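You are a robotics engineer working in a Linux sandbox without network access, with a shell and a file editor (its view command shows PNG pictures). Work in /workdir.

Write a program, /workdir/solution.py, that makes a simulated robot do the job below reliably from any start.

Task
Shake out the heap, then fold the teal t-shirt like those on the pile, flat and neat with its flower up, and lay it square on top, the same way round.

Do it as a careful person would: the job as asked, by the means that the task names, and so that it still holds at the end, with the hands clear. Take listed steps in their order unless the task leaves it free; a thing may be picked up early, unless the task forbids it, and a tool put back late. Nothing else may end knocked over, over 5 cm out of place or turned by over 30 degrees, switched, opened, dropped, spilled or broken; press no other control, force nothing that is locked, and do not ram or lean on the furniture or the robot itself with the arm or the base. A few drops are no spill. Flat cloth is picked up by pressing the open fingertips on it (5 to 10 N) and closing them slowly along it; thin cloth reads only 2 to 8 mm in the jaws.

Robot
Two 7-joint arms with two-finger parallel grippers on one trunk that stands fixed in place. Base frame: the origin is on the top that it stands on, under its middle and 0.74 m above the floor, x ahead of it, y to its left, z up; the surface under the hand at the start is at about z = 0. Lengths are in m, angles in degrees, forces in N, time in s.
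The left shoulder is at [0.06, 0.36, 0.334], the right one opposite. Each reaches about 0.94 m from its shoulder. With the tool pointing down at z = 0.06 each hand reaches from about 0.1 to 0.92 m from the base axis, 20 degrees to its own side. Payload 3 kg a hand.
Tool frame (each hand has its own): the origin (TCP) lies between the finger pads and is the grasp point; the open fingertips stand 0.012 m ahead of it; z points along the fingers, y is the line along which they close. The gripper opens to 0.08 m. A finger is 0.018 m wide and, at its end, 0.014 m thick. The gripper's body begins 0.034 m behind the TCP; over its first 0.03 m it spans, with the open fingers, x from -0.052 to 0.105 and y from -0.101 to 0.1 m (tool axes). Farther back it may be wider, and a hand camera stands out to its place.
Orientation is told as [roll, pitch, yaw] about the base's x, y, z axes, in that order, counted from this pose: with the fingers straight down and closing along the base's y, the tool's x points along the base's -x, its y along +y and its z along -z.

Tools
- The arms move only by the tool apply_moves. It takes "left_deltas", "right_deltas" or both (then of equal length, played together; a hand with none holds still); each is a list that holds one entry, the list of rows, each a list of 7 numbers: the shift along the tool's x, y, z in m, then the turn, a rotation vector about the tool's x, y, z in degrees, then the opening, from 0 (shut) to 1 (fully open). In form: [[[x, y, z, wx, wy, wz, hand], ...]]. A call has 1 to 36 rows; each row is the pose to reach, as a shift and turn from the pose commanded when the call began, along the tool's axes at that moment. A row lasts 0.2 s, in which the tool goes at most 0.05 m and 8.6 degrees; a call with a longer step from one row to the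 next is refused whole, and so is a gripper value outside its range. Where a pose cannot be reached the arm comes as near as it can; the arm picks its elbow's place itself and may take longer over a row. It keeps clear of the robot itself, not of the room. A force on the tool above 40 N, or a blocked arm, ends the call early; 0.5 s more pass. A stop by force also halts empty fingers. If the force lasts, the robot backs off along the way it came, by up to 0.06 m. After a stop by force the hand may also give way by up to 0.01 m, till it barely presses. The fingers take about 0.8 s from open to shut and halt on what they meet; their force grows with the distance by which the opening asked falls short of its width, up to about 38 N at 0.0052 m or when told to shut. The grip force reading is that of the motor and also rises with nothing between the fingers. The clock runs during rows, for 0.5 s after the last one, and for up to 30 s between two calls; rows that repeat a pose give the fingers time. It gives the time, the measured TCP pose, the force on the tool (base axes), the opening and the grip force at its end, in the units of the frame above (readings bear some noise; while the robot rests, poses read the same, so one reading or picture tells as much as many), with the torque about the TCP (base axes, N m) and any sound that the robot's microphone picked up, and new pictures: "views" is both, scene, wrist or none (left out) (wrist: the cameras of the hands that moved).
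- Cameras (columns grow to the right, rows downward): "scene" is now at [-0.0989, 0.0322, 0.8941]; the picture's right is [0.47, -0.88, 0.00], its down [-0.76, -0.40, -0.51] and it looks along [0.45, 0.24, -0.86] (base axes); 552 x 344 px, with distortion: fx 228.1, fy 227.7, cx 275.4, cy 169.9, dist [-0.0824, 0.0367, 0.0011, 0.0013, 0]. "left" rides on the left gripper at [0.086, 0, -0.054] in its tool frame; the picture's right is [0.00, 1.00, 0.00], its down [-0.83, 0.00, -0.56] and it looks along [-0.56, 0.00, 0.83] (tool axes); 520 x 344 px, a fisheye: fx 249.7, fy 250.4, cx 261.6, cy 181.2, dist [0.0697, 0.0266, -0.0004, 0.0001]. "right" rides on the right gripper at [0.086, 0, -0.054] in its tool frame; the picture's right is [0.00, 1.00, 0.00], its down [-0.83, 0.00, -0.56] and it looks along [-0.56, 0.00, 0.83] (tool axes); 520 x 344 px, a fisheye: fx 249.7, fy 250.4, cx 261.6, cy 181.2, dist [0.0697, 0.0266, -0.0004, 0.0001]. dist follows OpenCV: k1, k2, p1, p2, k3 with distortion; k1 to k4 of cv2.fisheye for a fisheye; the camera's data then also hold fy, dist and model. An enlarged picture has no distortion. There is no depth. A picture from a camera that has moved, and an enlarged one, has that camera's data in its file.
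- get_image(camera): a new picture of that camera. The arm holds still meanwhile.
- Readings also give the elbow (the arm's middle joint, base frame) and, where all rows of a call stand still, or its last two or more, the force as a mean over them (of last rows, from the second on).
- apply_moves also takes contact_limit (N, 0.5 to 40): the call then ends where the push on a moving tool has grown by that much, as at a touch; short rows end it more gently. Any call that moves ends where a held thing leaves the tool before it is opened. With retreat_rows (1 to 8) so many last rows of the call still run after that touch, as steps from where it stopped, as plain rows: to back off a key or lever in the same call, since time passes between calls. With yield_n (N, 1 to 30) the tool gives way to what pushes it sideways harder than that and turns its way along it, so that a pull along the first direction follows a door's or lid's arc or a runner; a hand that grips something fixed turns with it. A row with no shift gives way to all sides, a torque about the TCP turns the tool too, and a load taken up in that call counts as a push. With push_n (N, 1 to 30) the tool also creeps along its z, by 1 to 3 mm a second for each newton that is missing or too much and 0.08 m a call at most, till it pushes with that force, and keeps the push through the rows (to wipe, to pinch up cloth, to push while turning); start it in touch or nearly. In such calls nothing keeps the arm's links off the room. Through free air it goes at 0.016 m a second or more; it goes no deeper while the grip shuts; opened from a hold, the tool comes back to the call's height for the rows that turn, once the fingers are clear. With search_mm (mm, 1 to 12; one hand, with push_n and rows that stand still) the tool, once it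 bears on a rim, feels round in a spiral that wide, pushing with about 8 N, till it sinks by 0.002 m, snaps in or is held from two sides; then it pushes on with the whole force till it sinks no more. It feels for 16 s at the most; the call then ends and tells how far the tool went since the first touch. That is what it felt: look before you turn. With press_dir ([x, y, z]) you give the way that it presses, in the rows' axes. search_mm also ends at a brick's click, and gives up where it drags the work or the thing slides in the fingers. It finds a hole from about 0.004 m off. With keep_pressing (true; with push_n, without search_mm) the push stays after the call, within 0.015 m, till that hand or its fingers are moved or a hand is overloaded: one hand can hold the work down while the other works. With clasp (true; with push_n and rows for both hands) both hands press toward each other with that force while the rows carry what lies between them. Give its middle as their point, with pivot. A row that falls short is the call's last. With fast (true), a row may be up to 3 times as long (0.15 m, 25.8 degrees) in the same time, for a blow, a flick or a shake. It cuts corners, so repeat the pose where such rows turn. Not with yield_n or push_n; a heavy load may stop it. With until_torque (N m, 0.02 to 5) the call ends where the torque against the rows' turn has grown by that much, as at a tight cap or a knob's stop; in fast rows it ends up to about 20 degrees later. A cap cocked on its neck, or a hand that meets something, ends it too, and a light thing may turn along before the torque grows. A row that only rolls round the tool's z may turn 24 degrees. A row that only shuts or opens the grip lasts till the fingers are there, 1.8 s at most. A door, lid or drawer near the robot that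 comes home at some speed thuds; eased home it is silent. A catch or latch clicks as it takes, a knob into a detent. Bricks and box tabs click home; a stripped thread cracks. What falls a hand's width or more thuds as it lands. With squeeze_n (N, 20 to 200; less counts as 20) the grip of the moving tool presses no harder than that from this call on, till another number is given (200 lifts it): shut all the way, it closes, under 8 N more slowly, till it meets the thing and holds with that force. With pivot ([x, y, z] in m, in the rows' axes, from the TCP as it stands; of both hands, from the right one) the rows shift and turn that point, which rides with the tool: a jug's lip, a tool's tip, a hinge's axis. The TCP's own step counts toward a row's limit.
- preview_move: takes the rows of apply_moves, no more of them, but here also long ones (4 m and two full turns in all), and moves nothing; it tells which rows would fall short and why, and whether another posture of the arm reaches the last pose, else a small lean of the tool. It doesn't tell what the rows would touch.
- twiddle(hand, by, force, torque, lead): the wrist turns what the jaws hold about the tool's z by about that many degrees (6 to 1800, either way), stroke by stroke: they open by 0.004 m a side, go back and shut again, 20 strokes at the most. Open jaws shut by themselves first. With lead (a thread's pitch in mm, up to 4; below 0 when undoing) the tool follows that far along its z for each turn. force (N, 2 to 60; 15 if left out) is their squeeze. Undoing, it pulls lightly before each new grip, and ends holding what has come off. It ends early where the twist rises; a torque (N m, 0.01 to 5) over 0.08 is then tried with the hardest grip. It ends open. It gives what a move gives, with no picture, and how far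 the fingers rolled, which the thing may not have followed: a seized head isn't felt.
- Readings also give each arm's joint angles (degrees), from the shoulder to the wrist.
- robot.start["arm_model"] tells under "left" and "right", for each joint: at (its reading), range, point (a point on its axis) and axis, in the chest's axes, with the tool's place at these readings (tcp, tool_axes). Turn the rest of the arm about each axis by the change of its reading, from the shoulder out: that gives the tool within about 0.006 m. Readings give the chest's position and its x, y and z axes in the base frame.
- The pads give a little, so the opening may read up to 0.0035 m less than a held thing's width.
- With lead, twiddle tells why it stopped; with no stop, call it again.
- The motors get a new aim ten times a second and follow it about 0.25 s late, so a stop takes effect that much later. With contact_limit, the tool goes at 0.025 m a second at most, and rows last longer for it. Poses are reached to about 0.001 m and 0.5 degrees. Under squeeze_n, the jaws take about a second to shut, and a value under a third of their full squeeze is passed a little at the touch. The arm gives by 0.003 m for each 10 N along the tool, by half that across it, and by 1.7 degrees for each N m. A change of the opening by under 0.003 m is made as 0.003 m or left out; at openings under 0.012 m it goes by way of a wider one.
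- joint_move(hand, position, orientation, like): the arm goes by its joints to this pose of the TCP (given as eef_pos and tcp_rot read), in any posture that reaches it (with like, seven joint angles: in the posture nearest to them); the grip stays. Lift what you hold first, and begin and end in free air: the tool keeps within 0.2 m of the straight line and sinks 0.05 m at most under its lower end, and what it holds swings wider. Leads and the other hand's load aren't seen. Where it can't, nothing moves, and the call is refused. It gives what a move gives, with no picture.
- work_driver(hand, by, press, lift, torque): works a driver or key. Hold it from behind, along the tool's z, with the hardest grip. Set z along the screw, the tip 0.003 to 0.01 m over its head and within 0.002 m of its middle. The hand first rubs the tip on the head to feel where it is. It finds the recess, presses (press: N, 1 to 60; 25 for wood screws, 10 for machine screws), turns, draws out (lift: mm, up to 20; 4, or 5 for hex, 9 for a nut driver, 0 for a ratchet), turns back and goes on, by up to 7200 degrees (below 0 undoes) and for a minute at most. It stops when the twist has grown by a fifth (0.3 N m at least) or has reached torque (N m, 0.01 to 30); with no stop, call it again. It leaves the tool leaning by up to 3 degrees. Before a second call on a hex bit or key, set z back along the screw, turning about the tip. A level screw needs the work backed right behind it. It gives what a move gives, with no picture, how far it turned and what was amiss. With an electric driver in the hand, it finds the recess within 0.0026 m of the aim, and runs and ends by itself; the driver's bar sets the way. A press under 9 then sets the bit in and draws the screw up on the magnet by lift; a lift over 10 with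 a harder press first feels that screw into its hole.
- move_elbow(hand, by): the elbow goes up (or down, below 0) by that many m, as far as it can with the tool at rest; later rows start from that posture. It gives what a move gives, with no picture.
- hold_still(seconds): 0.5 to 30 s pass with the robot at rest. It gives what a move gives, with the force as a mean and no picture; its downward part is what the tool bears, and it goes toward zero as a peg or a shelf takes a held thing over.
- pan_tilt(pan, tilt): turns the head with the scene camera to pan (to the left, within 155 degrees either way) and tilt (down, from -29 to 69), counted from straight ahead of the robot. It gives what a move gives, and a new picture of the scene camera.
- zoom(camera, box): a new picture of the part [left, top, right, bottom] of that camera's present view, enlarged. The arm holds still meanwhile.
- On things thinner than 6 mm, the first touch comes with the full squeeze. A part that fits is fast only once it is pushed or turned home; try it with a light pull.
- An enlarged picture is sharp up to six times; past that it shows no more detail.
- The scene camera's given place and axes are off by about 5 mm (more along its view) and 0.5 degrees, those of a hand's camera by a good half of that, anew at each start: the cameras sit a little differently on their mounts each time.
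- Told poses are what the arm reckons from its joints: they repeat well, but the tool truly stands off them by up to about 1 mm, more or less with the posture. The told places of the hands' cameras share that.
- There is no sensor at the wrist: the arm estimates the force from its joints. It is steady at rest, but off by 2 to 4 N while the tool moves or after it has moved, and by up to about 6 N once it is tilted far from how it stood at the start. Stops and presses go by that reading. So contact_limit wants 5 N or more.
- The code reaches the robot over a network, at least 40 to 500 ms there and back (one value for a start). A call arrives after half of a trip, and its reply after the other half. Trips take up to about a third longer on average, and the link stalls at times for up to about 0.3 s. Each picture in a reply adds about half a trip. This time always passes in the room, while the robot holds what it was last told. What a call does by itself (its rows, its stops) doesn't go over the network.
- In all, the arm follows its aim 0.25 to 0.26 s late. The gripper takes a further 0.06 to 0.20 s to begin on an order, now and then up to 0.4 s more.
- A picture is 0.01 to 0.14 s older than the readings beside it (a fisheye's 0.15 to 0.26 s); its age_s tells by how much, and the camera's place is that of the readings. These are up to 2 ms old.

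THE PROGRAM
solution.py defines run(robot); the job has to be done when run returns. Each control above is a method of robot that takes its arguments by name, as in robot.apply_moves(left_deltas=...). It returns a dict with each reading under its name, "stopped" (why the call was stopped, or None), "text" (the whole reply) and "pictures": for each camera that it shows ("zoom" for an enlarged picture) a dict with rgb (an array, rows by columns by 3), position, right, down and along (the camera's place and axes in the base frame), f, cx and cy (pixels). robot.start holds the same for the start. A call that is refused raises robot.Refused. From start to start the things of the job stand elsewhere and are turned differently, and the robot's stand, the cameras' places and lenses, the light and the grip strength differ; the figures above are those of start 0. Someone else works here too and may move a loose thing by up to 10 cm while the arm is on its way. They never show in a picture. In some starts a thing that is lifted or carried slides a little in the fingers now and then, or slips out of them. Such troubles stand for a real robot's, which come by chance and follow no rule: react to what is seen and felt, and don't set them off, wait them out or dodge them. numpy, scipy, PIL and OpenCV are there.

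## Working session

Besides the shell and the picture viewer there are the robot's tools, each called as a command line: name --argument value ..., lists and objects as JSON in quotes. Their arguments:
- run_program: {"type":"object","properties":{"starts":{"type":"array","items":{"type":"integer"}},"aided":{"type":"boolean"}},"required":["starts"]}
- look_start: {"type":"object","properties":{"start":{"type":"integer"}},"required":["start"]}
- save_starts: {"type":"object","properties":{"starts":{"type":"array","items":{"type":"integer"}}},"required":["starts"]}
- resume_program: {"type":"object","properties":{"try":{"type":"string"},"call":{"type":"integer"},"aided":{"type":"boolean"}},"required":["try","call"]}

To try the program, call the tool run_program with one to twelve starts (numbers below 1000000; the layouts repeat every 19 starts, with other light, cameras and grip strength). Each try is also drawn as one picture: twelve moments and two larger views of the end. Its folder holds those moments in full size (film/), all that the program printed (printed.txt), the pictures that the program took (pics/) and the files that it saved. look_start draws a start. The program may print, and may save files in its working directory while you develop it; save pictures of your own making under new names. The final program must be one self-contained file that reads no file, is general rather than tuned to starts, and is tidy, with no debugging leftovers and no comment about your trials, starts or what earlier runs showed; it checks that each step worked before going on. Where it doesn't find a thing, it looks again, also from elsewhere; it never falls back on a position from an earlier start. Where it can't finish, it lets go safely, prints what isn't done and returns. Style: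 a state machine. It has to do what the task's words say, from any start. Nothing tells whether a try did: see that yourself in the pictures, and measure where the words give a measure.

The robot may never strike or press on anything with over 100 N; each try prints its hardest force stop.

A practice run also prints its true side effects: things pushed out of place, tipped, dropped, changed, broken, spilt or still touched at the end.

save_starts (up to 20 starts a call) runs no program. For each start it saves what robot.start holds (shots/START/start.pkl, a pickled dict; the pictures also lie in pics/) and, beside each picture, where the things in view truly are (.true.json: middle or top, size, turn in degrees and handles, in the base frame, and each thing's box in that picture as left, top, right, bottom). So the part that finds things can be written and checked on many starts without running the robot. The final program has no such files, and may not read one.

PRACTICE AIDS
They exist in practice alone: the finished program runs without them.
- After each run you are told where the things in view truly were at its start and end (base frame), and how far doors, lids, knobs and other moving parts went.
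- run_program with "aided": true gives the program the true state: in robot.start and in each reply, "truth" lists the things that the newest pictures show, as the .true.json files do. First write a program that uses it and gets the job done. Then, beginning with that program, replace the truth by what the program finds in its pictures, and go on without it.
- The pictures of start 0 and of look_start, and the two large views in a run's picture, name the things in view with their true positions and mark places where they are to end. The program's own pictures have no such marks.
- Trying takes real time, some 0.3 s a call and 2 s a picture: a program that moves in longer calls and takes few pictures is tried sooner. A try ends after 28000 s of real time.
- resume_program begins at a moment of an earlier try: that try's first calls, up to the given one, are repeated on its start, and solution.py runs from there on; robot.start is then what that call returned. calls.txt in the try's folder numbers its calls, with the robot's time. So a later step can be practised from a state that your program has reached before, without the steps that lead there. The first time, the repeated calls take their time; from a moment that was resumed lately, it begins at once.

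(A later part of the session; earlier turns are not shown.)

```bash
cd /workdir; cat src/p2.py
```

```text
# ---------------------------------------------------------------- the arms and the room

# Balls round an upright arm: link, then ahead of its base, toward the other arm, up, and radius.
HULL = np.array([
    (0, 0, 0, 0.05, 0.09), (0, 0, 0, 0.15, 0.07), (1, 0, 0, 0.24, 0.06), (1, 0, -0.07, 0.334, 0.062),
    (2, 0, 0.07, 0.334, 0.062), (2, 0, 0, 0.45, 0.06), (2, 0, 0, 0.52, 0.06), (3, 0, 0, 0.58, 0.058),
    (3, 0.082, 0.055, 0.65, 0.058), (4, 0.082, -0.055, 0.65, 0.058), (4, 0, 0, 0.73, 0.06),
    (5, 0, 0, 0.81, 0.058), (5, 0, 0.045, 0.86, 0.05), (5, 0, 0.08, 0.91, 0.035), (5, 0, 0.09, 0.97, 0.035),
    (5, 0, 0.075, 1.034, 0.052), (6, 0, 0, 1.034, 0.05), (6, -0.088, 0, 0.995, 0.05),
    (6, -0.088, 0, 1.05, 0.05), (7, -0.088, 0, 1.11, 0.047), (7, -0.088, 0.075, 1.175, 0.031),
    (7, -0.088, -0.075, 1.175, 0.031), (7, -0.088, 0.028, 1.173, 0.033), (7, -0.088, -0.028, 1.173, 0.033),
    (7, -0.002, 0, 1.18, 0.025), (7, 0.008, 0, 1.191, 0.009)]
    + [(7, -0.088 + x, y, 1.191, 0.009) for x in (-0.017, 0.017) for y in (-0.092, 0.092)]
    + [(7, -0.12, y, 1.178, 0.02) for y in (-0.02, 0.02)])
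LINK, RADIUS = HULL[:, 0].astype(int), HULL[:, 4]
TRUNK, WRIST = LINK <= 2, HULL[:, 3] > 0.95
FOOT = 0.075
MAST = np.array([(0.04, 0, 0.0, 0.045)] + [(-0.02 - 0.1 * z, 0, z, 0.035) for z in np.arange(0.05, 0.9, 0.08)])


def gap(a, radii_a, b, radii_b):
    """The least room between two sets of balls."""
    distance = np.linalg.norm(a[..., :, None, :] - b[..., None, :, :], axis=-1)
    return (distance - radii_a[:, None] - radii_b).min((-2, -1))


def crowding(room, plenty):
    """The cost of having less room than plenty; having none is out of the question."""
    return np.where(room < 0, math.inf, 600 * np.maximum(plenty - room, 0))


class Arm:
    """A kinematic model of one arm that works on many postures at once."""

    def __init__(self, start, hand):
        model = start["arm_model"][hand]
        chest, axes = np.array(start["chest position"]), np.array(start["chest axes"])
        self.zero = np.array(model["at"], float)
        self.low, self.high = np.array(model["range"], float).T
        self.points = chest + np.array(model["point"]) @ axes
        self.spins = np.array([unit(a) for a in np.array(model["axis"]) @ axes])
        self.cross = [np.cross(np.eye(3), a) for a in self.spins]
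        self.tcp, self.tool = chest + np.array(model["tcp"]) @ axes, (np.array(model["tool_axes"]) @ axes).T
        self.shoulder, self.side = self.points[0, :2], SIDE[hand]
        turns, shifts = self.links(np.zeros((1, 7)))
        upright = HULL[:, 1:4] * [1, -self.side, 1] + at(self.shoulder, 0.0)
        self.hull = np.einsum("bji,bj->bi", turns[0, LINK], upright - shifts[0, LINK])

    def links(self, q):
        angles = np.radians(q - self.zero)[..., None, None]
        turns, shifts = [np.tile(np.eye(3), (len(q), 1, 1))], [np.zeros((len(q), 3))]
        for i, k in enumerate(self.cross):
            pivot = turns[-1] @ self.points[i] + shifts[-1]
            turns.append(turns[-1] @ (np.eye(3) + np.sin(angles[:, i]) * k + (1 - np.cos(angles[:, i])) * (k @ k)))
            shifts.append(pivot - turns[-1] @ self.points[i])
        return np.stack(turns, 1), np.stack(shifts, 1)

    def tool_at(self, q):
        turns, shifts = self.links(q)
        return list(zip(turns[:, 7] @ self.tcp + shifts[:, 7], turns[:, 7] @ self.tool))

    def upright(self, place, axes):
        """The posture with the elbow on top that reaches a pose."""
        azimuth = -self.side * angle_of(place[:2] - self.shoulder)
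        return self.solve(np.array([[azimuth, -25.0, 0.0, 140.0, 0.0, 65.0, azimuth]]), place[None], axes[None], 20)[0][0]

    def balls(self, q):
        turns, shifts = self.links(q)
        return np.einsum("nbij,bj->nbi", turns[:, LINK], self.hull) + shifts[:, LINK]

    def solve(self, q, places, axes, rounds=5):
        """The postures nearest to q that reach the poses, and by how much they fall short."""
        for left in range(rounds, -1, -1):
            turns, shifts = self.links(q)
            tcp = turns[:, 7] @ self.tcp + shifts[:, 7]
            twist = Rotation.from_matrix(axes @ (turns[:, 7] @ self.tool).transpose(0, 2, 1)).as_rotvec()
            error = np.hstack([places - tcp, 0.3 * twist])
            if left == 0 or np.abs(error).max() < 0.001:
                return q, np.linalg.norm(error, axis=1)
            spins = np.einsum("nkij,kj->nki", turns[:, :7], self.spins)
            pivots = np.einsum("nkij,kj->nki", turns[:, :7], self.points) + shifts[:, :7]
            jacobian = np.concatenate([np.cross(spins, tcp[:, None] - pivots), 0.3 * spins], -1)
            for _ in range(2):
                square = jacobian.transpose(0, 2, 1) @ jacobian + 1e-4 * np.eye(6)
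                step = np.degrees(jacobian @ np.linalg.solve(square, error[..., None]))[..., 0]
                jacobian[((q <= self.low + 1) & (step < 0)) | ((q >= self.high - 1) & (step > 0))] = 0
            step *= np.minimum(1, 20 / (np.abs(step).max(1, keepdims=True) + 1e-9))
            q = np.clip(q + step, self.low + 1, self.high - 1)


@dataclass
class Room:
    """What the arms have to keep off: walls at the far and the left edge, a sill, the top, the pile.

    Until they are measured, the walls are taken to stand as near as the home poses allow.
    """

    far: float = 0.6
    left: float = 0.54
    pile: Frame = None
    pile_top: float = 0.0

    def bounds(self):
        return Frame(np.array([-0.12, self.left - 0.8]), AHEAD[:2], self.far + 0.12, 1.6)

    def to_walls(self, balls):
        x, y, z = np.moveaxis(balls, -1, 0)
        sill = np.hypot(np.maximum(self.far - 0.055 - x, 0), np.maximum(np.abs(z - 0.171) - 0.016, 0))
        return (np.minimum(np.minimum(self.far - x, self.left - y), sill) - RADIUS).min(-1)

    def to_ground(self, balls):
        room = balls[..., 2]
        if self.pile:
            room = np.minimum(room, np.hypot(self.pile.outside(balls), np.maximum(room - self.pile_top, 0)))
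        return (room - RADIUS)[..., ~TRUNK].min(-1)


class Rig:
    """The two arms: tracks their poses, vets ways for them and turns those into rows.

    A way is a list of (place, axes, opening) in the base frame, where None or a missing entry
    keeps the value before; the hands pass the points of their ways in step.
    """

    def __init__(self, robot):
        self.robot = robot
        self.now = robot.start
        self.room = Room()
        self.arms = {h: Arm(robot.start, h) for h in HANDS}
        self.pose = {h: self.measured(h) for h in HANDS}
        self.grip = {h: 1.0 if self.width(h) > 0.015 else 0.0 for h in HANDS}

    def measured(self, hand):
        rotation = Rotation.from_euler("xyz", self.now[hand + "_tcp_rot"], degrees=True).as_matrix()
        return np.array(self.now[hand + "_eef_pos"], float), rotation @ TOOL_DOWN

    def place(self, hand):
        return self.pose[hand][0].copy()

    def axes(self, hand):
        return self.pose[hand][1]

    def joints(self, hand):
        return np.array(self.now[hand + "_joint angles"], float)

    def width(self, hand):
        return self.now[hand + "_gripper_width"]

    def holds(self, hand):
        return self.grip[hand] == 0.0 and self.width(hand) > 0.0008

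    def call(self, tool, **options):
        try:
            reply = getattr(self.robot, tool)(**options)
        except self.robot.Refused as refusal:
            raise Trouble(f"{tool} was refused ({refusal})") from refusal
        if "left_eef_pos" in reply:
            self.now = reply
        return reply

    def picture(self, camera):
        return self.call("get_image", camera=camera)["pictures"][camera]

    def head_view(self, pan, tilt):
        return self.call("pan_tilt", pan=float(pan), tilt=float(tilt))["pictures"]["scene"]

    def close_view(self):
        return self.call("zoom", camera="scene", box=[76, 0, 476, 280])["pictures"]["zoom"]

    def knots(self, hand, way, count):
        knots = [(*self.pose[hand], self.grip[hand])]
        for point in list(way) + [()] * (count - len(way)):
            knots.append(tuple(o if n is None else n for o, n in zip(knots[-1], (*point, None, None, None))))
        return knots

    def rehearse(self, offers):
        """For each hand and each of its ways: the hull along it, the room that it has, and its strain."""
        count = max(len(way) for ways in offers.values() for way in ways)
        tracks, steps = {}, np.ones(count)
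        for hand in HANDS:
            knots = [self.knots(hand, way, count) for way in offers.get(hand, [[]])]
            places, axes = (np.array([[k[i] for k in way] for way in knots], float) for i in (0, 1))
            spins = Rotation.from_matrix((axes[:, :-1].swapaxes(2, 3) @ axes[:, 1:]).reshape(-1, 3, 3))
            spins = spins.as_rotvec().reshape(len(knots), count, 3)
            tracks[hand] = places, axes, spins
            steps = np.max([steps, np.linalg.norm(np.diff(places, axis=1), axis=2).max(0) / 0.06,
                            np.linalg.norm(spins, axis=2).max(0) / 0.35], 0)
        results = {}
        for hand, (places, axes, spins) in tracks.items():
            arm, q = self.arms[hand], np.tile(self.joints(hand), (len(places), 1))
            postures, misses = [q], []
            for i, n in enumerate(np.ceil(steps).astype(int)):
                for s in np.arange(1, n + 1) / n:
                    q, miss = arm.solve(q, (1 - s) * places[:, i] + s * places[:, i + 1],
                                        axes[:, i] @ Rotation.from_rotvec(s * spins[:, i]).as_matrix())
                    postures.append(q)
                    misses.append(miss)
            q = np.stack(postures, 1)
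            balls = arm.balls(q.reshape(-1, 7)).reshape(len(q), -1, len(HULL), 3)
            rooms = np.array([self.room.to_walls(balls) - 0.015,
                              gap(balls[:, :, WRIST], RADIUS[WRIST], balls[:, :, TRUNK], RADIUS[TRUNK]) - 0.02,
                              gap(balls[:, :, ~TRUNK], RADIUS[~TRUNK], MAST[:, :3], MAST[:, 3]) - 0.005,
                              3 * self.room.to_ground(balls) - 0.015])
            lacking = np.minimum(rooms[..., :1] - 0.002, 0)
            travel = np.minimum(q - arm.low, arm.high - q)[:, 1:].min((1, 2))
            whirl, wrist = np.abs(np.diff(q, axis=1)).max((1, 2)), q[:, 1:, 5].min(1)
            strain = (2 * np.maximum(12 - travel, 0) + 60 * (travel < 2) + np.maximum(whirl - 30, 0)
                      + 0.25 * np.maximum(15 - wrist, 0) ** 2 + crowding(0.05 - 15 * np.max(misses, 0), 0.02))
            results[hand] = balls, (rooms - lacking)[..., 1:].min((0, 2)), strain
        return results

    def choose(self, offers, most_strain=math.inf):
        """Of the (cost, way) offered for each hand, the cheapest ways that leave room; None if there are none."""
        results = self.rehearse({h: [way for _, way in o] for h, o in offers.items()})
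        picks, costs, hulls = [], [], []
        for hand, (balls, room, strain) in results.items():
            cost = np.zeros(1)
            if hand in offers:
                cost = np.array([c for c, _ in offers[hand]]) + strain + crowding(room, 0.02)
                cost[strain > most_strain] = math.inf
            picks.append([i for i in np.argsort(cost)[:120] if cost[i] < math.inf])
            costs.append(cost[picks[-1]])
            hulls.append(balls[picks[-1]])
        if not all(picks):
            return None
        left, right = hulls
        wanted = min(0.018, gap(left[0, 0], RADIUS, right[0, 0], RADIUS) - 0.004)
        costs, extra, seen = costs[0][:, None] + costs[1], 0.0, set()
        while (costs + extra).min() < math.inf:
            i, j = np.unravel_index(np.argmin(costs + extra), costs.shape)
            moment = 1 + np.argmin(gap(left[i, 1:], RADIUS, right[j, 1:], RADIUS))
            if moment in seen:
                return {h: offers[h][pick[k]][1] for h, pick, k in zip(HANDS, picks, (i, j)) if h in offers}
            seen.add(moment)
            rooms = np.array([gap(hull, RADIUS, right[:, moment], RADIUS) for hull in left[:, moment]])
            extra = np.maximum(extra, crowding(rooms - wanted, 0.037))
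        return None

    def safe(self, ways):
        results = self.rehearse({h: [way] for h, way in ways.items()})
        between = gap(results["left"][0][0], RADIUS, results["right"][0][0], RADIUS)
        return between.min() > min(0.01, between[0] - 0.006) and all(results[h][1][0] > -0.015 for h in ways)

    def rows(self, ways, speed, ease):
        """The poses along the ways, one for each row, with gentler ends for a greater ease."""
        count = max(len(way) for way in ways.values())
        knots = {h: self.knots(h, way, count) for h, way in ways.items()}
        spins = {h: [Rotation.from_matrix(a[1].T @ b[1]).as_rotvec() for a, b in zip(k, k[1:])] for h, k in knots.items()}
        times = np.cumsum([0.0] + [
            max(max(0.2, np.linalg.norm(np.subtract(k[i + 1][0], k[i][0])) / (0.2 * speed),
                    np.linalg.norm(spins[h][i]) / (0.2 * max(0.72, 2.9 * speed))) for h, k in knots.items())
            for i in range(count)])
        steps = math.ceil(times[-1])
        paths = {h: [] for h in ways}
        for t in np.cumsum(np.convolve(np.full(steps, times[-1] / steps), np.full(ease, 1 / ease))):
            i = min(int(np.searchsorted(times, t, "right")) - 1, count - 1)
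            s = min(1.0, (t - times[i]) / (times[i + 1] - times[i]))
            for h, k in knots.items():
                paths[h].append((np.add(k[i][0], s * np.subtract(k[i + 1][0], k[i][0])),
                                 k[i][1] @ Rotation.from_rotvec(s * spins[h][i]).as_matrix(), k[i + 1][2]))
        return paths

    def play(self, paths, **options):
        """Runs equally long lists of poses, one a row, and checks that the hands arrive with their loads."""
        loaded = [h for h, path in paths.items() if self.holds(h) and path[-1][2] == 0.0]
        pressed = "push_n" in options
        while all(paths.values()):
            rows = {}
            for hand, path in paths.items():
                p0, r0 = self.pose[hand]
                rows[hand + "_deltas"] = [[
                    [*map(float, r0.T @ (p - p0)), *map(float, Rotation.from_matrix(r0.T @ r).as_rotvec(degrees=True)),
                     float(opening)] for p, r, opening in path[:36]]]
            stopped = self.call("apply_moves", **rows, **options)["stopped"]
            off = np.array([[np.linalg.norm(self.measured(h)[0] - p) for p, _, _ in path[:36]] for h, path in paths.items()])
            last = off.shape[1] - 1 if pressed or off[:, -1].max() < 0.015 else int(np.argmin(off.sum(0)))
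            for (hand, path), miss in zip(paths.items(), off[:, last]):
                p, r, self.grip[hand] = path[last]
                self.pose[hand] = self.measured(hand) if stopped or pressed or miss > 0.008 else (p, r)
            if stopped:
                raise Trouble(f"a move was stopped ({stopped})")
            if off[:, last].max() > 0.03 and not pressed:
                raise Trouble("a hand did not get to its place")
            if not all(self.holds(h) for h in loaded):
                raise Trouble("the shirt slipped out of the fingers")
            paths = {h: path[last + 1:] for h, path in paths.items()}

    def move(self, ways, speed=0.245, ease=2, rest=0, **options):
        if not self.safe(ways):
            raise Trouble("there is no room for a move")
        if speed > 0.245:
            options["fast"] = True
        self.play({h: p + p[-1:] * rest for h, p in self.rows(ways, speed, ease).items()}, **options)

    def set_jaws(self, hands, opening):
        self.play({h: [(*self.pose[h], opening / JAW)] for h in hands})

    def clear_swing(self, hand, goal):
        """Whether an arm has room to go by its joints to a posture."""
        postures = np.linspace(self.joints(hand), goal, 16)
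        balls, other = self.arms[hand].balls(postures), self.arms[OTHER[hand]].balls(self.joints(OTHER[hand])[None])
        rooms = np.array([self.room.to_walls(balls) - 0.03, self.room.to_ground(balls) - 0.01,
                          gap(balls, RADIUS, other, RADIUS) - 0.025, [p[2] - 0.12 for p, _ in self.arms[hand].tool_at(postures)]])
        return bool((rooms > np.minimum(rooms[:, :1] - 0.002, 0)).all())

    def swing(self, hand, place, axes):
        """Brings an arm by its joints to the upright posture for a pose, if there is room; tells whether it is there."""
        goal = self.arms[hand].upright(place, axes)
        if np.abs(goal - self.joints(hand)).max() < 15 and np.linalg.norm(place - self.place(hand)) < 0.01:
            return True
        if not self.clear_swing(hand, goal):
            return False
        angles = Rotation.from_matrix(axes @ TOOL_DOWN).as_euler("xyz", degrees=True)
        reply = self.call("joint_move", hand=hand, position=place.tolist(), orientation=angles.tolist(), like=goal.tolist())
        self.pose[hand] = self.measured(hand)
        if reply["stopped"]:
            raise Trouble(f"a swing was stopped ({reply['stopped']})")
        return True

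    def raise_elbows(self, hands, beyond=12):
        """Brings wandered elbows back to the top with the tools at rest; tells whether any was moved."""
        raised = False
        for hand in hands:
            goal = self.arms[hand].upright(*self.pose[hand])
            if np.abs(goal - self.joints(hand)).max() > beyond and self.clear_swing(hand, goal):
                self.call("move_elbow", hand=hand, by=0.3)
                raised = True
        return raised
```

```bash
cd /workdir; sed -n 1,430p src/p3.py
```

```text
# ---------------------------------------------------------------- ways for the cloth

def laying_curve(first, last, depth):
    """Places for a held edge that set the hanging cloth's low end down at first and draw it out toward last."""
    shares = ((0.0, 1.08), (0.02, 1.0), (0.125, 0.84), (0.45, 0.51), (0.775, 0.19), (1.0, 0.0))
    stretch = max(1.0, depth / np.linalg.norm(last - first))
    return [at(first + min(1.0, stretch * along) * (last - first), 0.025 + high * (depth - 0.025)) for along, high in shares]


def flap_arc(start, end):
    """Places for a held edge that turn a flap over from start to end."""
    top = 0.35 * np.linalg.norm(end - start)
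    return [at(start + (0.5 - 0.5 * math.cos(math.pi * s)) * (end - start),
               0.014 + 0.011 * s + top * abs(math.sin(math.pi * s)) ** 0.8) for s in (0.15, 0.3, 0.5, 0.7, 0.85, 1.0)]


def drawbar(packet, held):
    """A packet follows its held point like a trailer: the step to that point from the one that does not slide sideways."""
    lever = held - packet.point(0.45 * packet.length)
    return lever * (1 + (packet.length ** 2 + packet.width ** 2) / (12 * lever @ lever))


def trailing(bar, places):
    """A packet's spin at each of the places after the first that its held point passes, and the hardest steering."""
    way, spins, steering = angle_of(bar), [], 0.0
    for step in np.diff(places, axis=0):
        off = wrap(angle_of(step) - way)
        way += off - math.degrees(2 * math.atan(math.tan(math.radians(off) / 2) * math.exp(-math.hypot(*step) / math.hypot(*bar))))
        spins.append(way - angle_of(bar))
        steering = max(steering, abs(off))
    return spins, steering


def towing_track(packet, held, goal, posts, far):
    """The (place, spin) for the held point of a packet that draw it to the goal, and its room to posts (x, y, radius).

    The packet is to end up straight also if it follows more promptly, as it does with its front lifted.
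    """
    to, wanted = goal.point(*packet.local(held)), wrap(angle_of(goal.along) - angle_of(packet.along))
    bar, distance = drawbar(packet, held), np.linalg.norm(to - held)
    s, tracks = 1 - np.linspace(1, 0, 13)[:, None] ** 1.2, []
    for first, last, lead, trail in itertools.product(range(-50, 51, 10), range(-30, 31, 5), (0.2, 0.45), (0.25, 0.45, 0.65)):
        knots = [held, held + lead * distance * turned(unit(bar), first), to - trail * distance * turned(unit(bar), wanted + last), to]
        places = np.hstack([(1 - s) ** 3, 3 * s * (1 - s) ** 2, 3 * s * s * (1 - s), s ** 3]) @ knots
        (spins, steering), (prompt, _) = trailing(bar, places), trailing(0.6 * bar, places)
        error = max(abs(spins[-1] - wanted), abs(prompt[-1] - wanted))
        tracks.append((5 * error + 0.2 * steering + max(0.0, steering - 45), list(zip(places[1:], spins))))
    best = math.inf, None, 0.0
    for cost, track in sorted(tracks, key=lambda t: t[0]):
        if cost > best[0]:
            break
        frames = [packet.moved(held, *point) for point in track]
        room = min(min((f.outside(posts) - posts[:, 2]).min(), far - f.corners()[:, 0].max()) for f in frames)
        best = min(best, (cost + 1000 * max(0.0, 0.02 - room), track, room), key=lambda t: t[0])
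    return best[1:]


# ---------------------------------------------------------------- the job

BODY_LENGTH = 0.44
SLEEVE_SPAN = 0.41
PACKET_HEIGHT = 0.021
ROUNDING = 0.014
EASY = 10.0
LEANS = [np.zeros(2)] + [size * heading(way) for size in (12, 24) for way in range(0, 360, 45)]
ALL_YAWS = range(-150, 181, 30)


class Missed(Trouble):
    """A pinch came up empty; the shirt lies as it did."""


class Job:
    """The state machine: each state does one step, checks it and returns the next state."""

    def __init__(self, robot):
        self.rig = Rig(robot)
        self.room = self.rig.room
        self.middle = self.reach = 0.0
        self.holder = self.grips = None
        self.passes = self.spreads = self.nudges = self.stackings = 0
        self.shirt = self.patch = self.chest = None
        self.packet = self.flower = self.ears = self.goal = None
        self.sides_left = []

    def run(self):
        state, troubles, misses = self.survey, 0, 0
        while state:
            try:
                state, misses = state(), 0
            except (Trouble, ValueError, IndexError, cv2.error) as trouble:
                print(f"{state.__name__}: {trouble}")
                troubles += 1
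                if troubles > 20 or self.stackings > 3:
                    return self.give_up()
                misses += 1
                if not isinstance(trouble, Missed) or misses > 2:
                    state = self.recover
        print("The shirt lies folded on the pile.")

    # ------------------------------------------------------------ ways and looks

    def home(self, hand):
        return np.array([0.42, 0.34 + 0.3 * self.middle if hand == "left" else self.middle - 0.36, 0.36]), down()

    @staticmethod
    def backed_off(place, axes):
        return place - 0.07 * axes[:, 2], axes

    def lean(self, hand, place):
        """How the wrist has to lean at a place: out near the shoulder, and back near the far edge."""
        out = place[:2] - self.rig.arms[hand].shoulder
        lean = unit(out) * np.interp(np.linalg.norm(out), [0.15, 0.2, 0.27, 0.34, 0.72, 0.86], [42, 33, 18, 0, 0, -22])
        return lean - np.interp(self.room.far - place[0], [0.05, 0.21], [32, 0]) * AHEAD[:2]

    def best(self, offers, purpose):
        ways = self.rig.choose(offers)
        if ways is None and self.rig.raise_elbows(offers):
            ways = self.rig.choose(offers)
        if ways is None:
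            raise Trouble(f"there is no room to {purpose}")
        return ways

    def ways_home(self, hand):
        """Offers of ways to the home pose: first clear of the spot, then straight or as the joints would go."""
        arm, (place, axes), home = self.rig.arms[hand], self.rig.pose[hand], self.home(hand)
        rise = 0.05 * UP * (place[2] < 0.13)
        out = at(unit(place[:2] - arm.shoulder), 0.0)
        shares = np.array([0.25, 0.5, 0.75])
        offers = []
        for shift, righted in itertools.product((
                0 * UP, 0.1 * UP, -0.1 * AHEAD, 0.12 * UP - 0.08 * AHEAD, 0.08 * (UP + out), 0.25 * UP, 0.12 * SIDE[hand] * ACROSS,
                0.12 * (SIDE[hand] * ACROSS - AHEAD), 0.15 * (UP + out)), (0.0, 0.7)[:1 + (-0.97 < axes[2, 2] < -0.6)]):
            clear = place + rise + shift, blend(axes, down(yaw_of(axes)), righted)
            joints = arm.solve(self.rig.joints(hand)[None], clear[0][None], clear[1][None], 20)[0][0]
            swing = arm.tool_at(np.outer(1 - shares, joints) + np.outer(shares, arm.upright(*home)))
            straight = [(clear[0] + s * (home[0] - clear[0]), blend(clear[1], home[1], s)) for s in shares]
            mixed = [(p, r) for (p, _), (_, r) in zip(straight, swing)]
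            offers += [(cost + 100 * np.linalg.norm(shift), [clear, *way, (*home, 1.0)])
                       for cost, way in ((0, straight), (3, mixed), (6, swing))]
        return offers

    def park(self, hands=HANDS):
        """Brings the hands home: together along easy ways if there are such, else one by one and by their joints."""
        rig = self.rig
        away = [h for h in hands if np.linalg.norm(rig.place(h) - self.home(h)[0]) > 0.01]
        together = away and rig.choose({h: self.ways_home(h) for h in away}, EASY)
        if together:
            rig.move(together, speed=0.4)
        for hand in sorted(away, key=lambda h: not rig.clear_swing(h, rig.arms[h].upright(*self.home(h)))):
            for points in (1, 2, 3, 5):
                if rig.swing(hand, *self.home(hand)):
                    break
                offers = [(cost, way[:points]) for cost, way in self.ways_home(hand)]
                rig.move(self.best({hand: offers}, "bring a hand home"), speed=0.4)
        if shut := [h for h in away if rig.grip[h] < 1.0]:
            rig.set_jaws(shut, JAW)

    def overhead(self, spot, height, yaws=(90, -90), aside=0.0):
        """A hand camera's picture of a spot from above, and one from so far aside; that hand then goes home."""
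        rig = self.rig
        for hand in sorted(HANDS, key=lambda h: abs(np.linalg.norm(spot[:2] - rig.arms[h].shoulder) - 0.45)):
            offers = []
            for yaw, tilt, step in itertools.product(yaws, (22, 10, 34, 46, -2), {aside, -aside}):
                axes = down(yaw, tilt)
                sight = axes @ turn(ACROSS, -22)[:, 2]
                place = spot + sight * height / sight[2] - axes @ HAND_CAMERA
                stands = [(place, axes, 1.0), (place + step * axes[:, 1],)][:1 + bool(aside)]
                offers.append((abs(tilt - 22) + 0.02 * abs(yaw + 45 * SIDE[hand]), stands + [self.home(hand)]))
            if way := rig.choose({hand: offers}):
                views = []
                for stand in way[hand][:-1]:
                    rig.move({hand: [stand]}, speed=0.4, rest=1)
                    views.append(rig.picture(hand))
                self.park([hand])
                return views
        raise Trouble("there is no room to look from above")

    def look_at_shirt(self, spot, height=0.52, yaws=(90, -90), z=0.006):
        """The shirt as it lies on the free top, about a spot."""
        for _ in range(2):
            found = patches(self.overhead(at(spot, 0.0), height, yaws)[0], z, self.room.bounds(), self.room.pile)
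            if found and found[0].whole:
                return found[0]
            spot, height = found[0].centre if found else spot, height + 0.06
        raise Trouble("the shirt is not to be seen")

    def seen(self, spot):
        """The newest picture's patch of the shirt if nothing has been done to it since, or else a new one."""
        patch, self.patch = self.patch or self.look_at_shirt(spot), None
        return patch

    # ------------------------------------------------------------ pinching and laying

    def pinch_offer(self, cost, spot, axes, onward, floor=0.0):
        """An offer of a way down to a pinch, on by some places or poses, and back off."""
        low = at(spot, floor + tip_height(axes)), axes
        way = [self.backed_off(*low), low] + [point if isinstance(point, tuple) else (point, axes) for point in onward]
        return cost, way + [self.backed_off(*way[-1])]

    @staticmethod
    def attitudes(yaws, tilts=(0, 10, -10, 20, -20, 30, 40)):
        """(cost, axes) for each (cost, yaw), tilted as need be."""
        return [(cost + 0.5 * abs(tilt), down(yaw, tilt)) for (cost, yaw), tilt in itertools.product(yaws, tilts)]

    @staticmethod
    def yaws_across(direction, skews=(0, 12, -12, 24, -24)):
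        """(cost, yaw) for jaws that close along a direction, either way round."""
        return [(abs(skew), wrap(angle_of(direction) + flip + skew)) for flip in (90, -90) for skew in skews]

    def scoops(self, out, roll):
        """(cost, axes) for jaws that close over an edge that faces the way out, with the outer finger lower."""
        return [(cost, turn(at(left_of(out), 0.0), roll) @ axes)
                for cost, axes in self.attitudes(self.yaws_across(out, [0]), (0, 15, -15, 30, 45))]

    def pinch(self, ways, opening, inward=None, thickness=0.008):
        """Presses the open fingertips on the cloth at each way's second point and closes them slowly along it.

        At an edge the hand follows the closing jaws by the step inward, so that the outer finger scoops the edge up.
        """
        rig, share = self.rig, opening / JAW
        starts = {h: (p + thickness * r[:, 2] / r[2, 2], r) for h, (_, (p, r), *_) in ways.items()}
        rig.move({h: [(*way[0], share)] for h, way in ways.items()}, speed=0.4)
        rig.move({h: [start] for h, start in starts.items()}, speed=0.2)
        paths = {}
        for hand, (place, axes) in starts.items():
            shift = 0.001 * axes[:, 0]
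            if inward is not None:
                shift = np.linalg.norm(inward) * at(unit(axes[:2, 1] * (axes[:2, 1] @ inward)), 0.0)
            closing = [(place + shift * min(1, k / 4) + 0.0003 * (k % 2) * axes[:, 0], axes, max(0.0, share * (1 - k / 4)))
                       for k in range(1, 7)]
            paths[hand] = [(place, axes, share)] * 6 + closing
        rig.play(paths, push_n=7)
        if not all(rig.holds(h) for h in ways):
            self.let_go(list(ways))
            raise Missed("a pinch came up empty")

    def let_go(self, hands, opening=0.028, sweep=(0.0, 0.0)):
        """Opens the jaws, brushes the freed edge on by the step sweep, and draws the hands back."""
        rig = self.rig
        rig.set_jaws(hands, opening)
        offers = {h: [] for h in hands}
        for hand, share, retreat in itertools.product(hands, (1.0, 0.6, 0.0), (0.0, 0.03, 0.06)):
            end = rig.place(hand) + share * at(sweep, 0.0)
            offers[hand].append((60 * (1 - share) + 150 * retreat, [(end,), self.backed_off(end - retreat * AHEAD, rig.axes(hand))]))
        if ways := rig.choose(offers):
            rig.move(ways, speed=0.2)
        self.park(hands)

    def laying(self, apart, depth, first, last, lift=(), spin=0.0):
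        """The hands' ways to hang the cloth over first and to lay it out to last.

        They go there by the places in lift and turn by spin; apart is the step from the right hand to the left.
        """
        self.rig.raise_elbows(HANDS, 25)
        for stretch in (1.0, 0.8, 0.6):
            offers = {h: [] for h in HANDS}
            for hand, twist, extra in itertools.product(HANDS, (0, 25, -25, 50, -50, 80, -80), LEANS):
                aside, held = SIDE[hand] * apart / 2, self.rig.axes(hand)
                way = [(p, leaning(yaw_of(held) + spin + twist, self.lean(hand, p) + extra))
                       for p in laying_curve(last + stretch * (first - last) + aside, last + aside, depth)]
                place, axes = way.pop()
                way.append((at(place, max(place[2], tip_height(axes, 0.04) + 0.008)), axes))
                way[:0] = [(p[hand], blend(held, way[0][1], k / len(lift))) for k, p in enumerate(lift)]
                cost = 0.3 * abs(twist) + 0.5 * np.linalg.norm(extra) + max(0.0, -extra @ unit(aside))
                offers[hand].append((cost, way + [(at(place, tip_height(axes) + 0.003),), self.backed_off(*way[-1])]))
            if ways := self.rig.choose(offers):
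                return {h: w[:len(lift) + 1] for h, w in ways.items()}, {h: w[len(lift) + 1:-2] for h, w in ways.items()}
        raise Trouble("there is no room to lay the shirt out")

    def lay(self, ways):
        rig = self.rig
        rig.move(ways, speed=0.2, ease=3)
        self.grips = {h: rig.place(h)[:2] for h in HANDS}
        self.let_go(HANDS, 0.04)

    def shake(self, hands):
        rig = self.rig
        rises = (-0.08, -0.08, 0.0, 0.0, -0.08, -0.08, 0.0, 0.0)
        rig.play({h: [(rig.place(h) + rise * UP, rig.axes(h), 0.0) for rise in rises] for h in hands}, fast=True)

    def on_axis(self, x, span=0.0):
        """The spot x ahead in the middle of the free top, with room beside the pile for hands that are a span apart."""
        return np.array([x, min(self.middle, self.room.pile.corners()[:, 1].min() - 0.05 - span / 2)])

    @staticmethod
    def pair(centre, apart, z):
        return {h: at(centre + SIDE[h] * apart / 2, z) for h in HANDS}

    # ------------------------------------------------------------ states: finding things

    def survey(self):
        """Measures the top's edges and finds the pile."""
        rig, room = self.rig, self.room
        self.park()
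        views = []
        for pan, tilt in ((45, 58), (0, 62), (25, 45), (-35, 62), (70, 62)):
            views.append(rig.head_view(pan, tilt))
            far, left = table_edges(views)
            if left and len(views) > 1:
                break
        else:
            raise Trouble("the edges of the top are not to be seen")
        room.far, room.left = far, left
        seen = [p for pic in views for p in patches(pic, 0.04, room.bounds())]
        seen.sort(key=lambda p: (as_folded(p) is None, -p.centre[1]))
        spots = [p.centre for p in seen if as_folded(p)][:1]
        if not spots and left > 0.65:
            spots.append(np.array([0.2, 0.55]))
        for spot in spots + [p.centre for p in seen] + [np.array([0.45, y]) for y in np.arange(-0.4, left - 0.15, 0.3)]:
            if self.measure_pile(spot):
                return self.grab
        raise Trouble("the pile is not to be seen")

    def correct_edges(self, pic):
        """Takes the top's edges from a hand camera's picture, as far as it shows them: it is truer than the head's."""
        room = self.room
        room.far, room.left = (new if new and abs(new - old) < 0.03 else old
                               for new, old in zip(table_edges([pic]), (room.far, room.left)))

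    def measure_pile(self, spot):
        """Finds the pile near a spot and, at first, how many shirts high it is."""
        room = self.room
        z = (room.pile_top or 2 * PACKET_HEIGHT) - ROUNDING
        for height in (0.34, 0.44):
            views = self.overhead(at(spot, z), height, ALL_YAWS, 0.0 if room.pile else 0.13)
            found = [p for p in patches(views[0], z, room.bounds())
                     if np.linalg.norm(p.centre - spot) < (0.13 if room.pile else 0.25) and as_folded(p)]
            if not found:
                continue
            if room.pile is None:
                self.correct_edges(views[0])
            top = room.pile_top or PACKET_HEIGHT * max(2, round(flower_height(found[0], views[1], room.bounds()) / PACKET_HEIGHT + 0.3))
            patch = Patch(views[0], found[0].outline, top - ROUNDING)
            if pile := as_folded(patch):
                room.pile, room.pile_top = pile, top
                self.chest = pile.length - pile.local(patch.flower())[0]
                self.middle = min(0.0, pile.corners()[:, 1].min() - 0.215)
                return True
        return False

    def find_shirt(self):
        """Where to take hold of the loose shirt, and the height of what it lies on."""
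        room = self.room
        for pan, tilt in ((0, 62), (45, 58), (-40, 62)):
            found = patches(self.rig.head_view(pan, tilt), 0.03, room.bounds(), room.pile)
            if found and found[0].area > 0.005:
                break
        for spot in [p.centre for p in found[:1]] + [room.pile.middle(), self.on_axis(0.4)]:
            found = patches(self.overhead(at(spot, 0.03), 0.42, ALL_YAWS)[0], 0.03, room.bounds(), room.pile)
            if found and found[0].area > 0.003:
                return found[0].thickest(), 0.0
        return room.pile.middle(), room.pile_top

    # ------------------------------------------------------------ states: shaking out

    def hang_place(self, z):
        return at(self.on_axis(min(0.45, self.room.far - 0.29)), z)

    def grab(self):
        """Takes the heap by its top, or else pinches the shirt wherever it lies."""
        rig = self.rig
        self.park()
        spot, floor = self.find_shirt()
        attitudes = self.attitudes([(0.1 * abs(yaw), yaw) for yaw in ALL_YAWS])
        for hand in sorted(HANDS, key=lambda h: abs(np.linalg.norm(spot - rig.arms[h].shoulder) - 0.52)):
            offers = [(cost, [(at(spot, 0.2), axes), (at(spot, floor + 0.02 + tip_height(axes)),), (at(spot, 0.3),),
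                              self.home(hand)]) for cost, axes in attitudes]
            ways = rig.choose({hand: offers})
            if ways:
                break
        else:
            raise Trouble("the shirt lies out of reach")
        above = ways[hand][0]
        rig.move({hand: [above]}, speed=0.4, rest=1)
        found = patches(rig.picture(hand), floor + 0.04, self.room.bounds(), None if floor else self.room.pile)
        if not any(p.covers(spot[None])[0] for p in found):
            raise Missed("the shirt is no longer under the hand")
        if self.holder is None:
            rig.move({hand: [(at(spot, floor + 0.055),)]})
            rig.set_jaws([hand], 0.0)
        if not rig.holds(hand):
            self.pinch({hand: self.pinch_offer(0, spot, above[1], [], floor)[1]}, 0.05, thickness=0.015)
        self.holder = hand
        return self.hang

    def hang(self):
        """Lifts what one hand holds over the free top and shakes it."""
        rig, hand = self.rig, self.holder
        (place, axes), top = rig.pose[hand], self.hang_place(0.66)
        offers = []
        for yaw, out, lean in itertools.product(range(-90, 91, 30), (0.0, 0.06), (0, 25, 50)):
            up = at(place + out * AHEAD, max(place[2], 0.3))
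            via = at((up + top) / 2 + (0.03 + out) * AHEAD, max(place[2], 0.5))
            last = leaning(yaw, lean * unit(rig.arms[hand].shoulder - top[:2]))
            offers.append((0.1 * abs(wrap(yaw - yaw_of(axes))) + 0.2 * abs(yaw + 45 * SIDE[hand]) + 100 * out + 0.3 * lean,
                           [(up,), (via, blend(axes, last, 0.5)), (top, last)]))
        rig.move(self.best({hand: offers}, "lift the shirt"), speed=0.35, ease=4)
        self.shake([hand])
        rig.head_view(angle_of(top + 0.1 * AHEAD), 50)
        self.passes = self.spreads = 0
        return self.take_lowest

    def take_lowest(self):
        """The free hand takes the lowest tip of the hanging shirt."""
        rig, hand = self.rig, OTHER[self.holder]
        grip, scene = rig.place(self.holder), rig.close_view()
        outline = hanging_outline(scene, grip)
        if outline is None or not rig.holds(self.holder):
            raise Trouble("nothing hangs from the hand")
        low = np.clip(on_plane(scene, outline, grip, AHEAD)[:, 2].min() + 0.04, grip[2] - 0.45, grip[2] - 0.2)
        for rise in (0.0, 0.09, -0.06, 0.04):
            offers = []
            for azimuth, pitch in itertools.product((105, 90, 120, 75, 60), (15, 0, -12)):
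                axes = level(-azimuth * SIDE[hand], pitch)
                stand = at(grip, low + rise + 0.003 * (15 - pitch)) - 0.19 * axes[:, 2] * [1, 1, 0]
                step = 0.05 * axes[:, 1] * np.sign(axes[0, 1])
                offers.append((0.2 * abs(azimuth - 100) + 0.6 * (15 - pitch),
                               [(stand + step, axes, 1.0), (stand - step,), (at(grip, low),)]))
            way = rig.choose({hand: offers})
            if way is None:
                continue
            views = []
            for point in way[hand][:2]:
                rig.move({hand: [point]}, speed=0.4, rest=1, views="wrist")
                views.append(rig.now["pictures"][hand])
            tip = lowest_tip(rig.close_view(), *views, grip)
            if tip is not None and self.take_tip(hand, tip):
```

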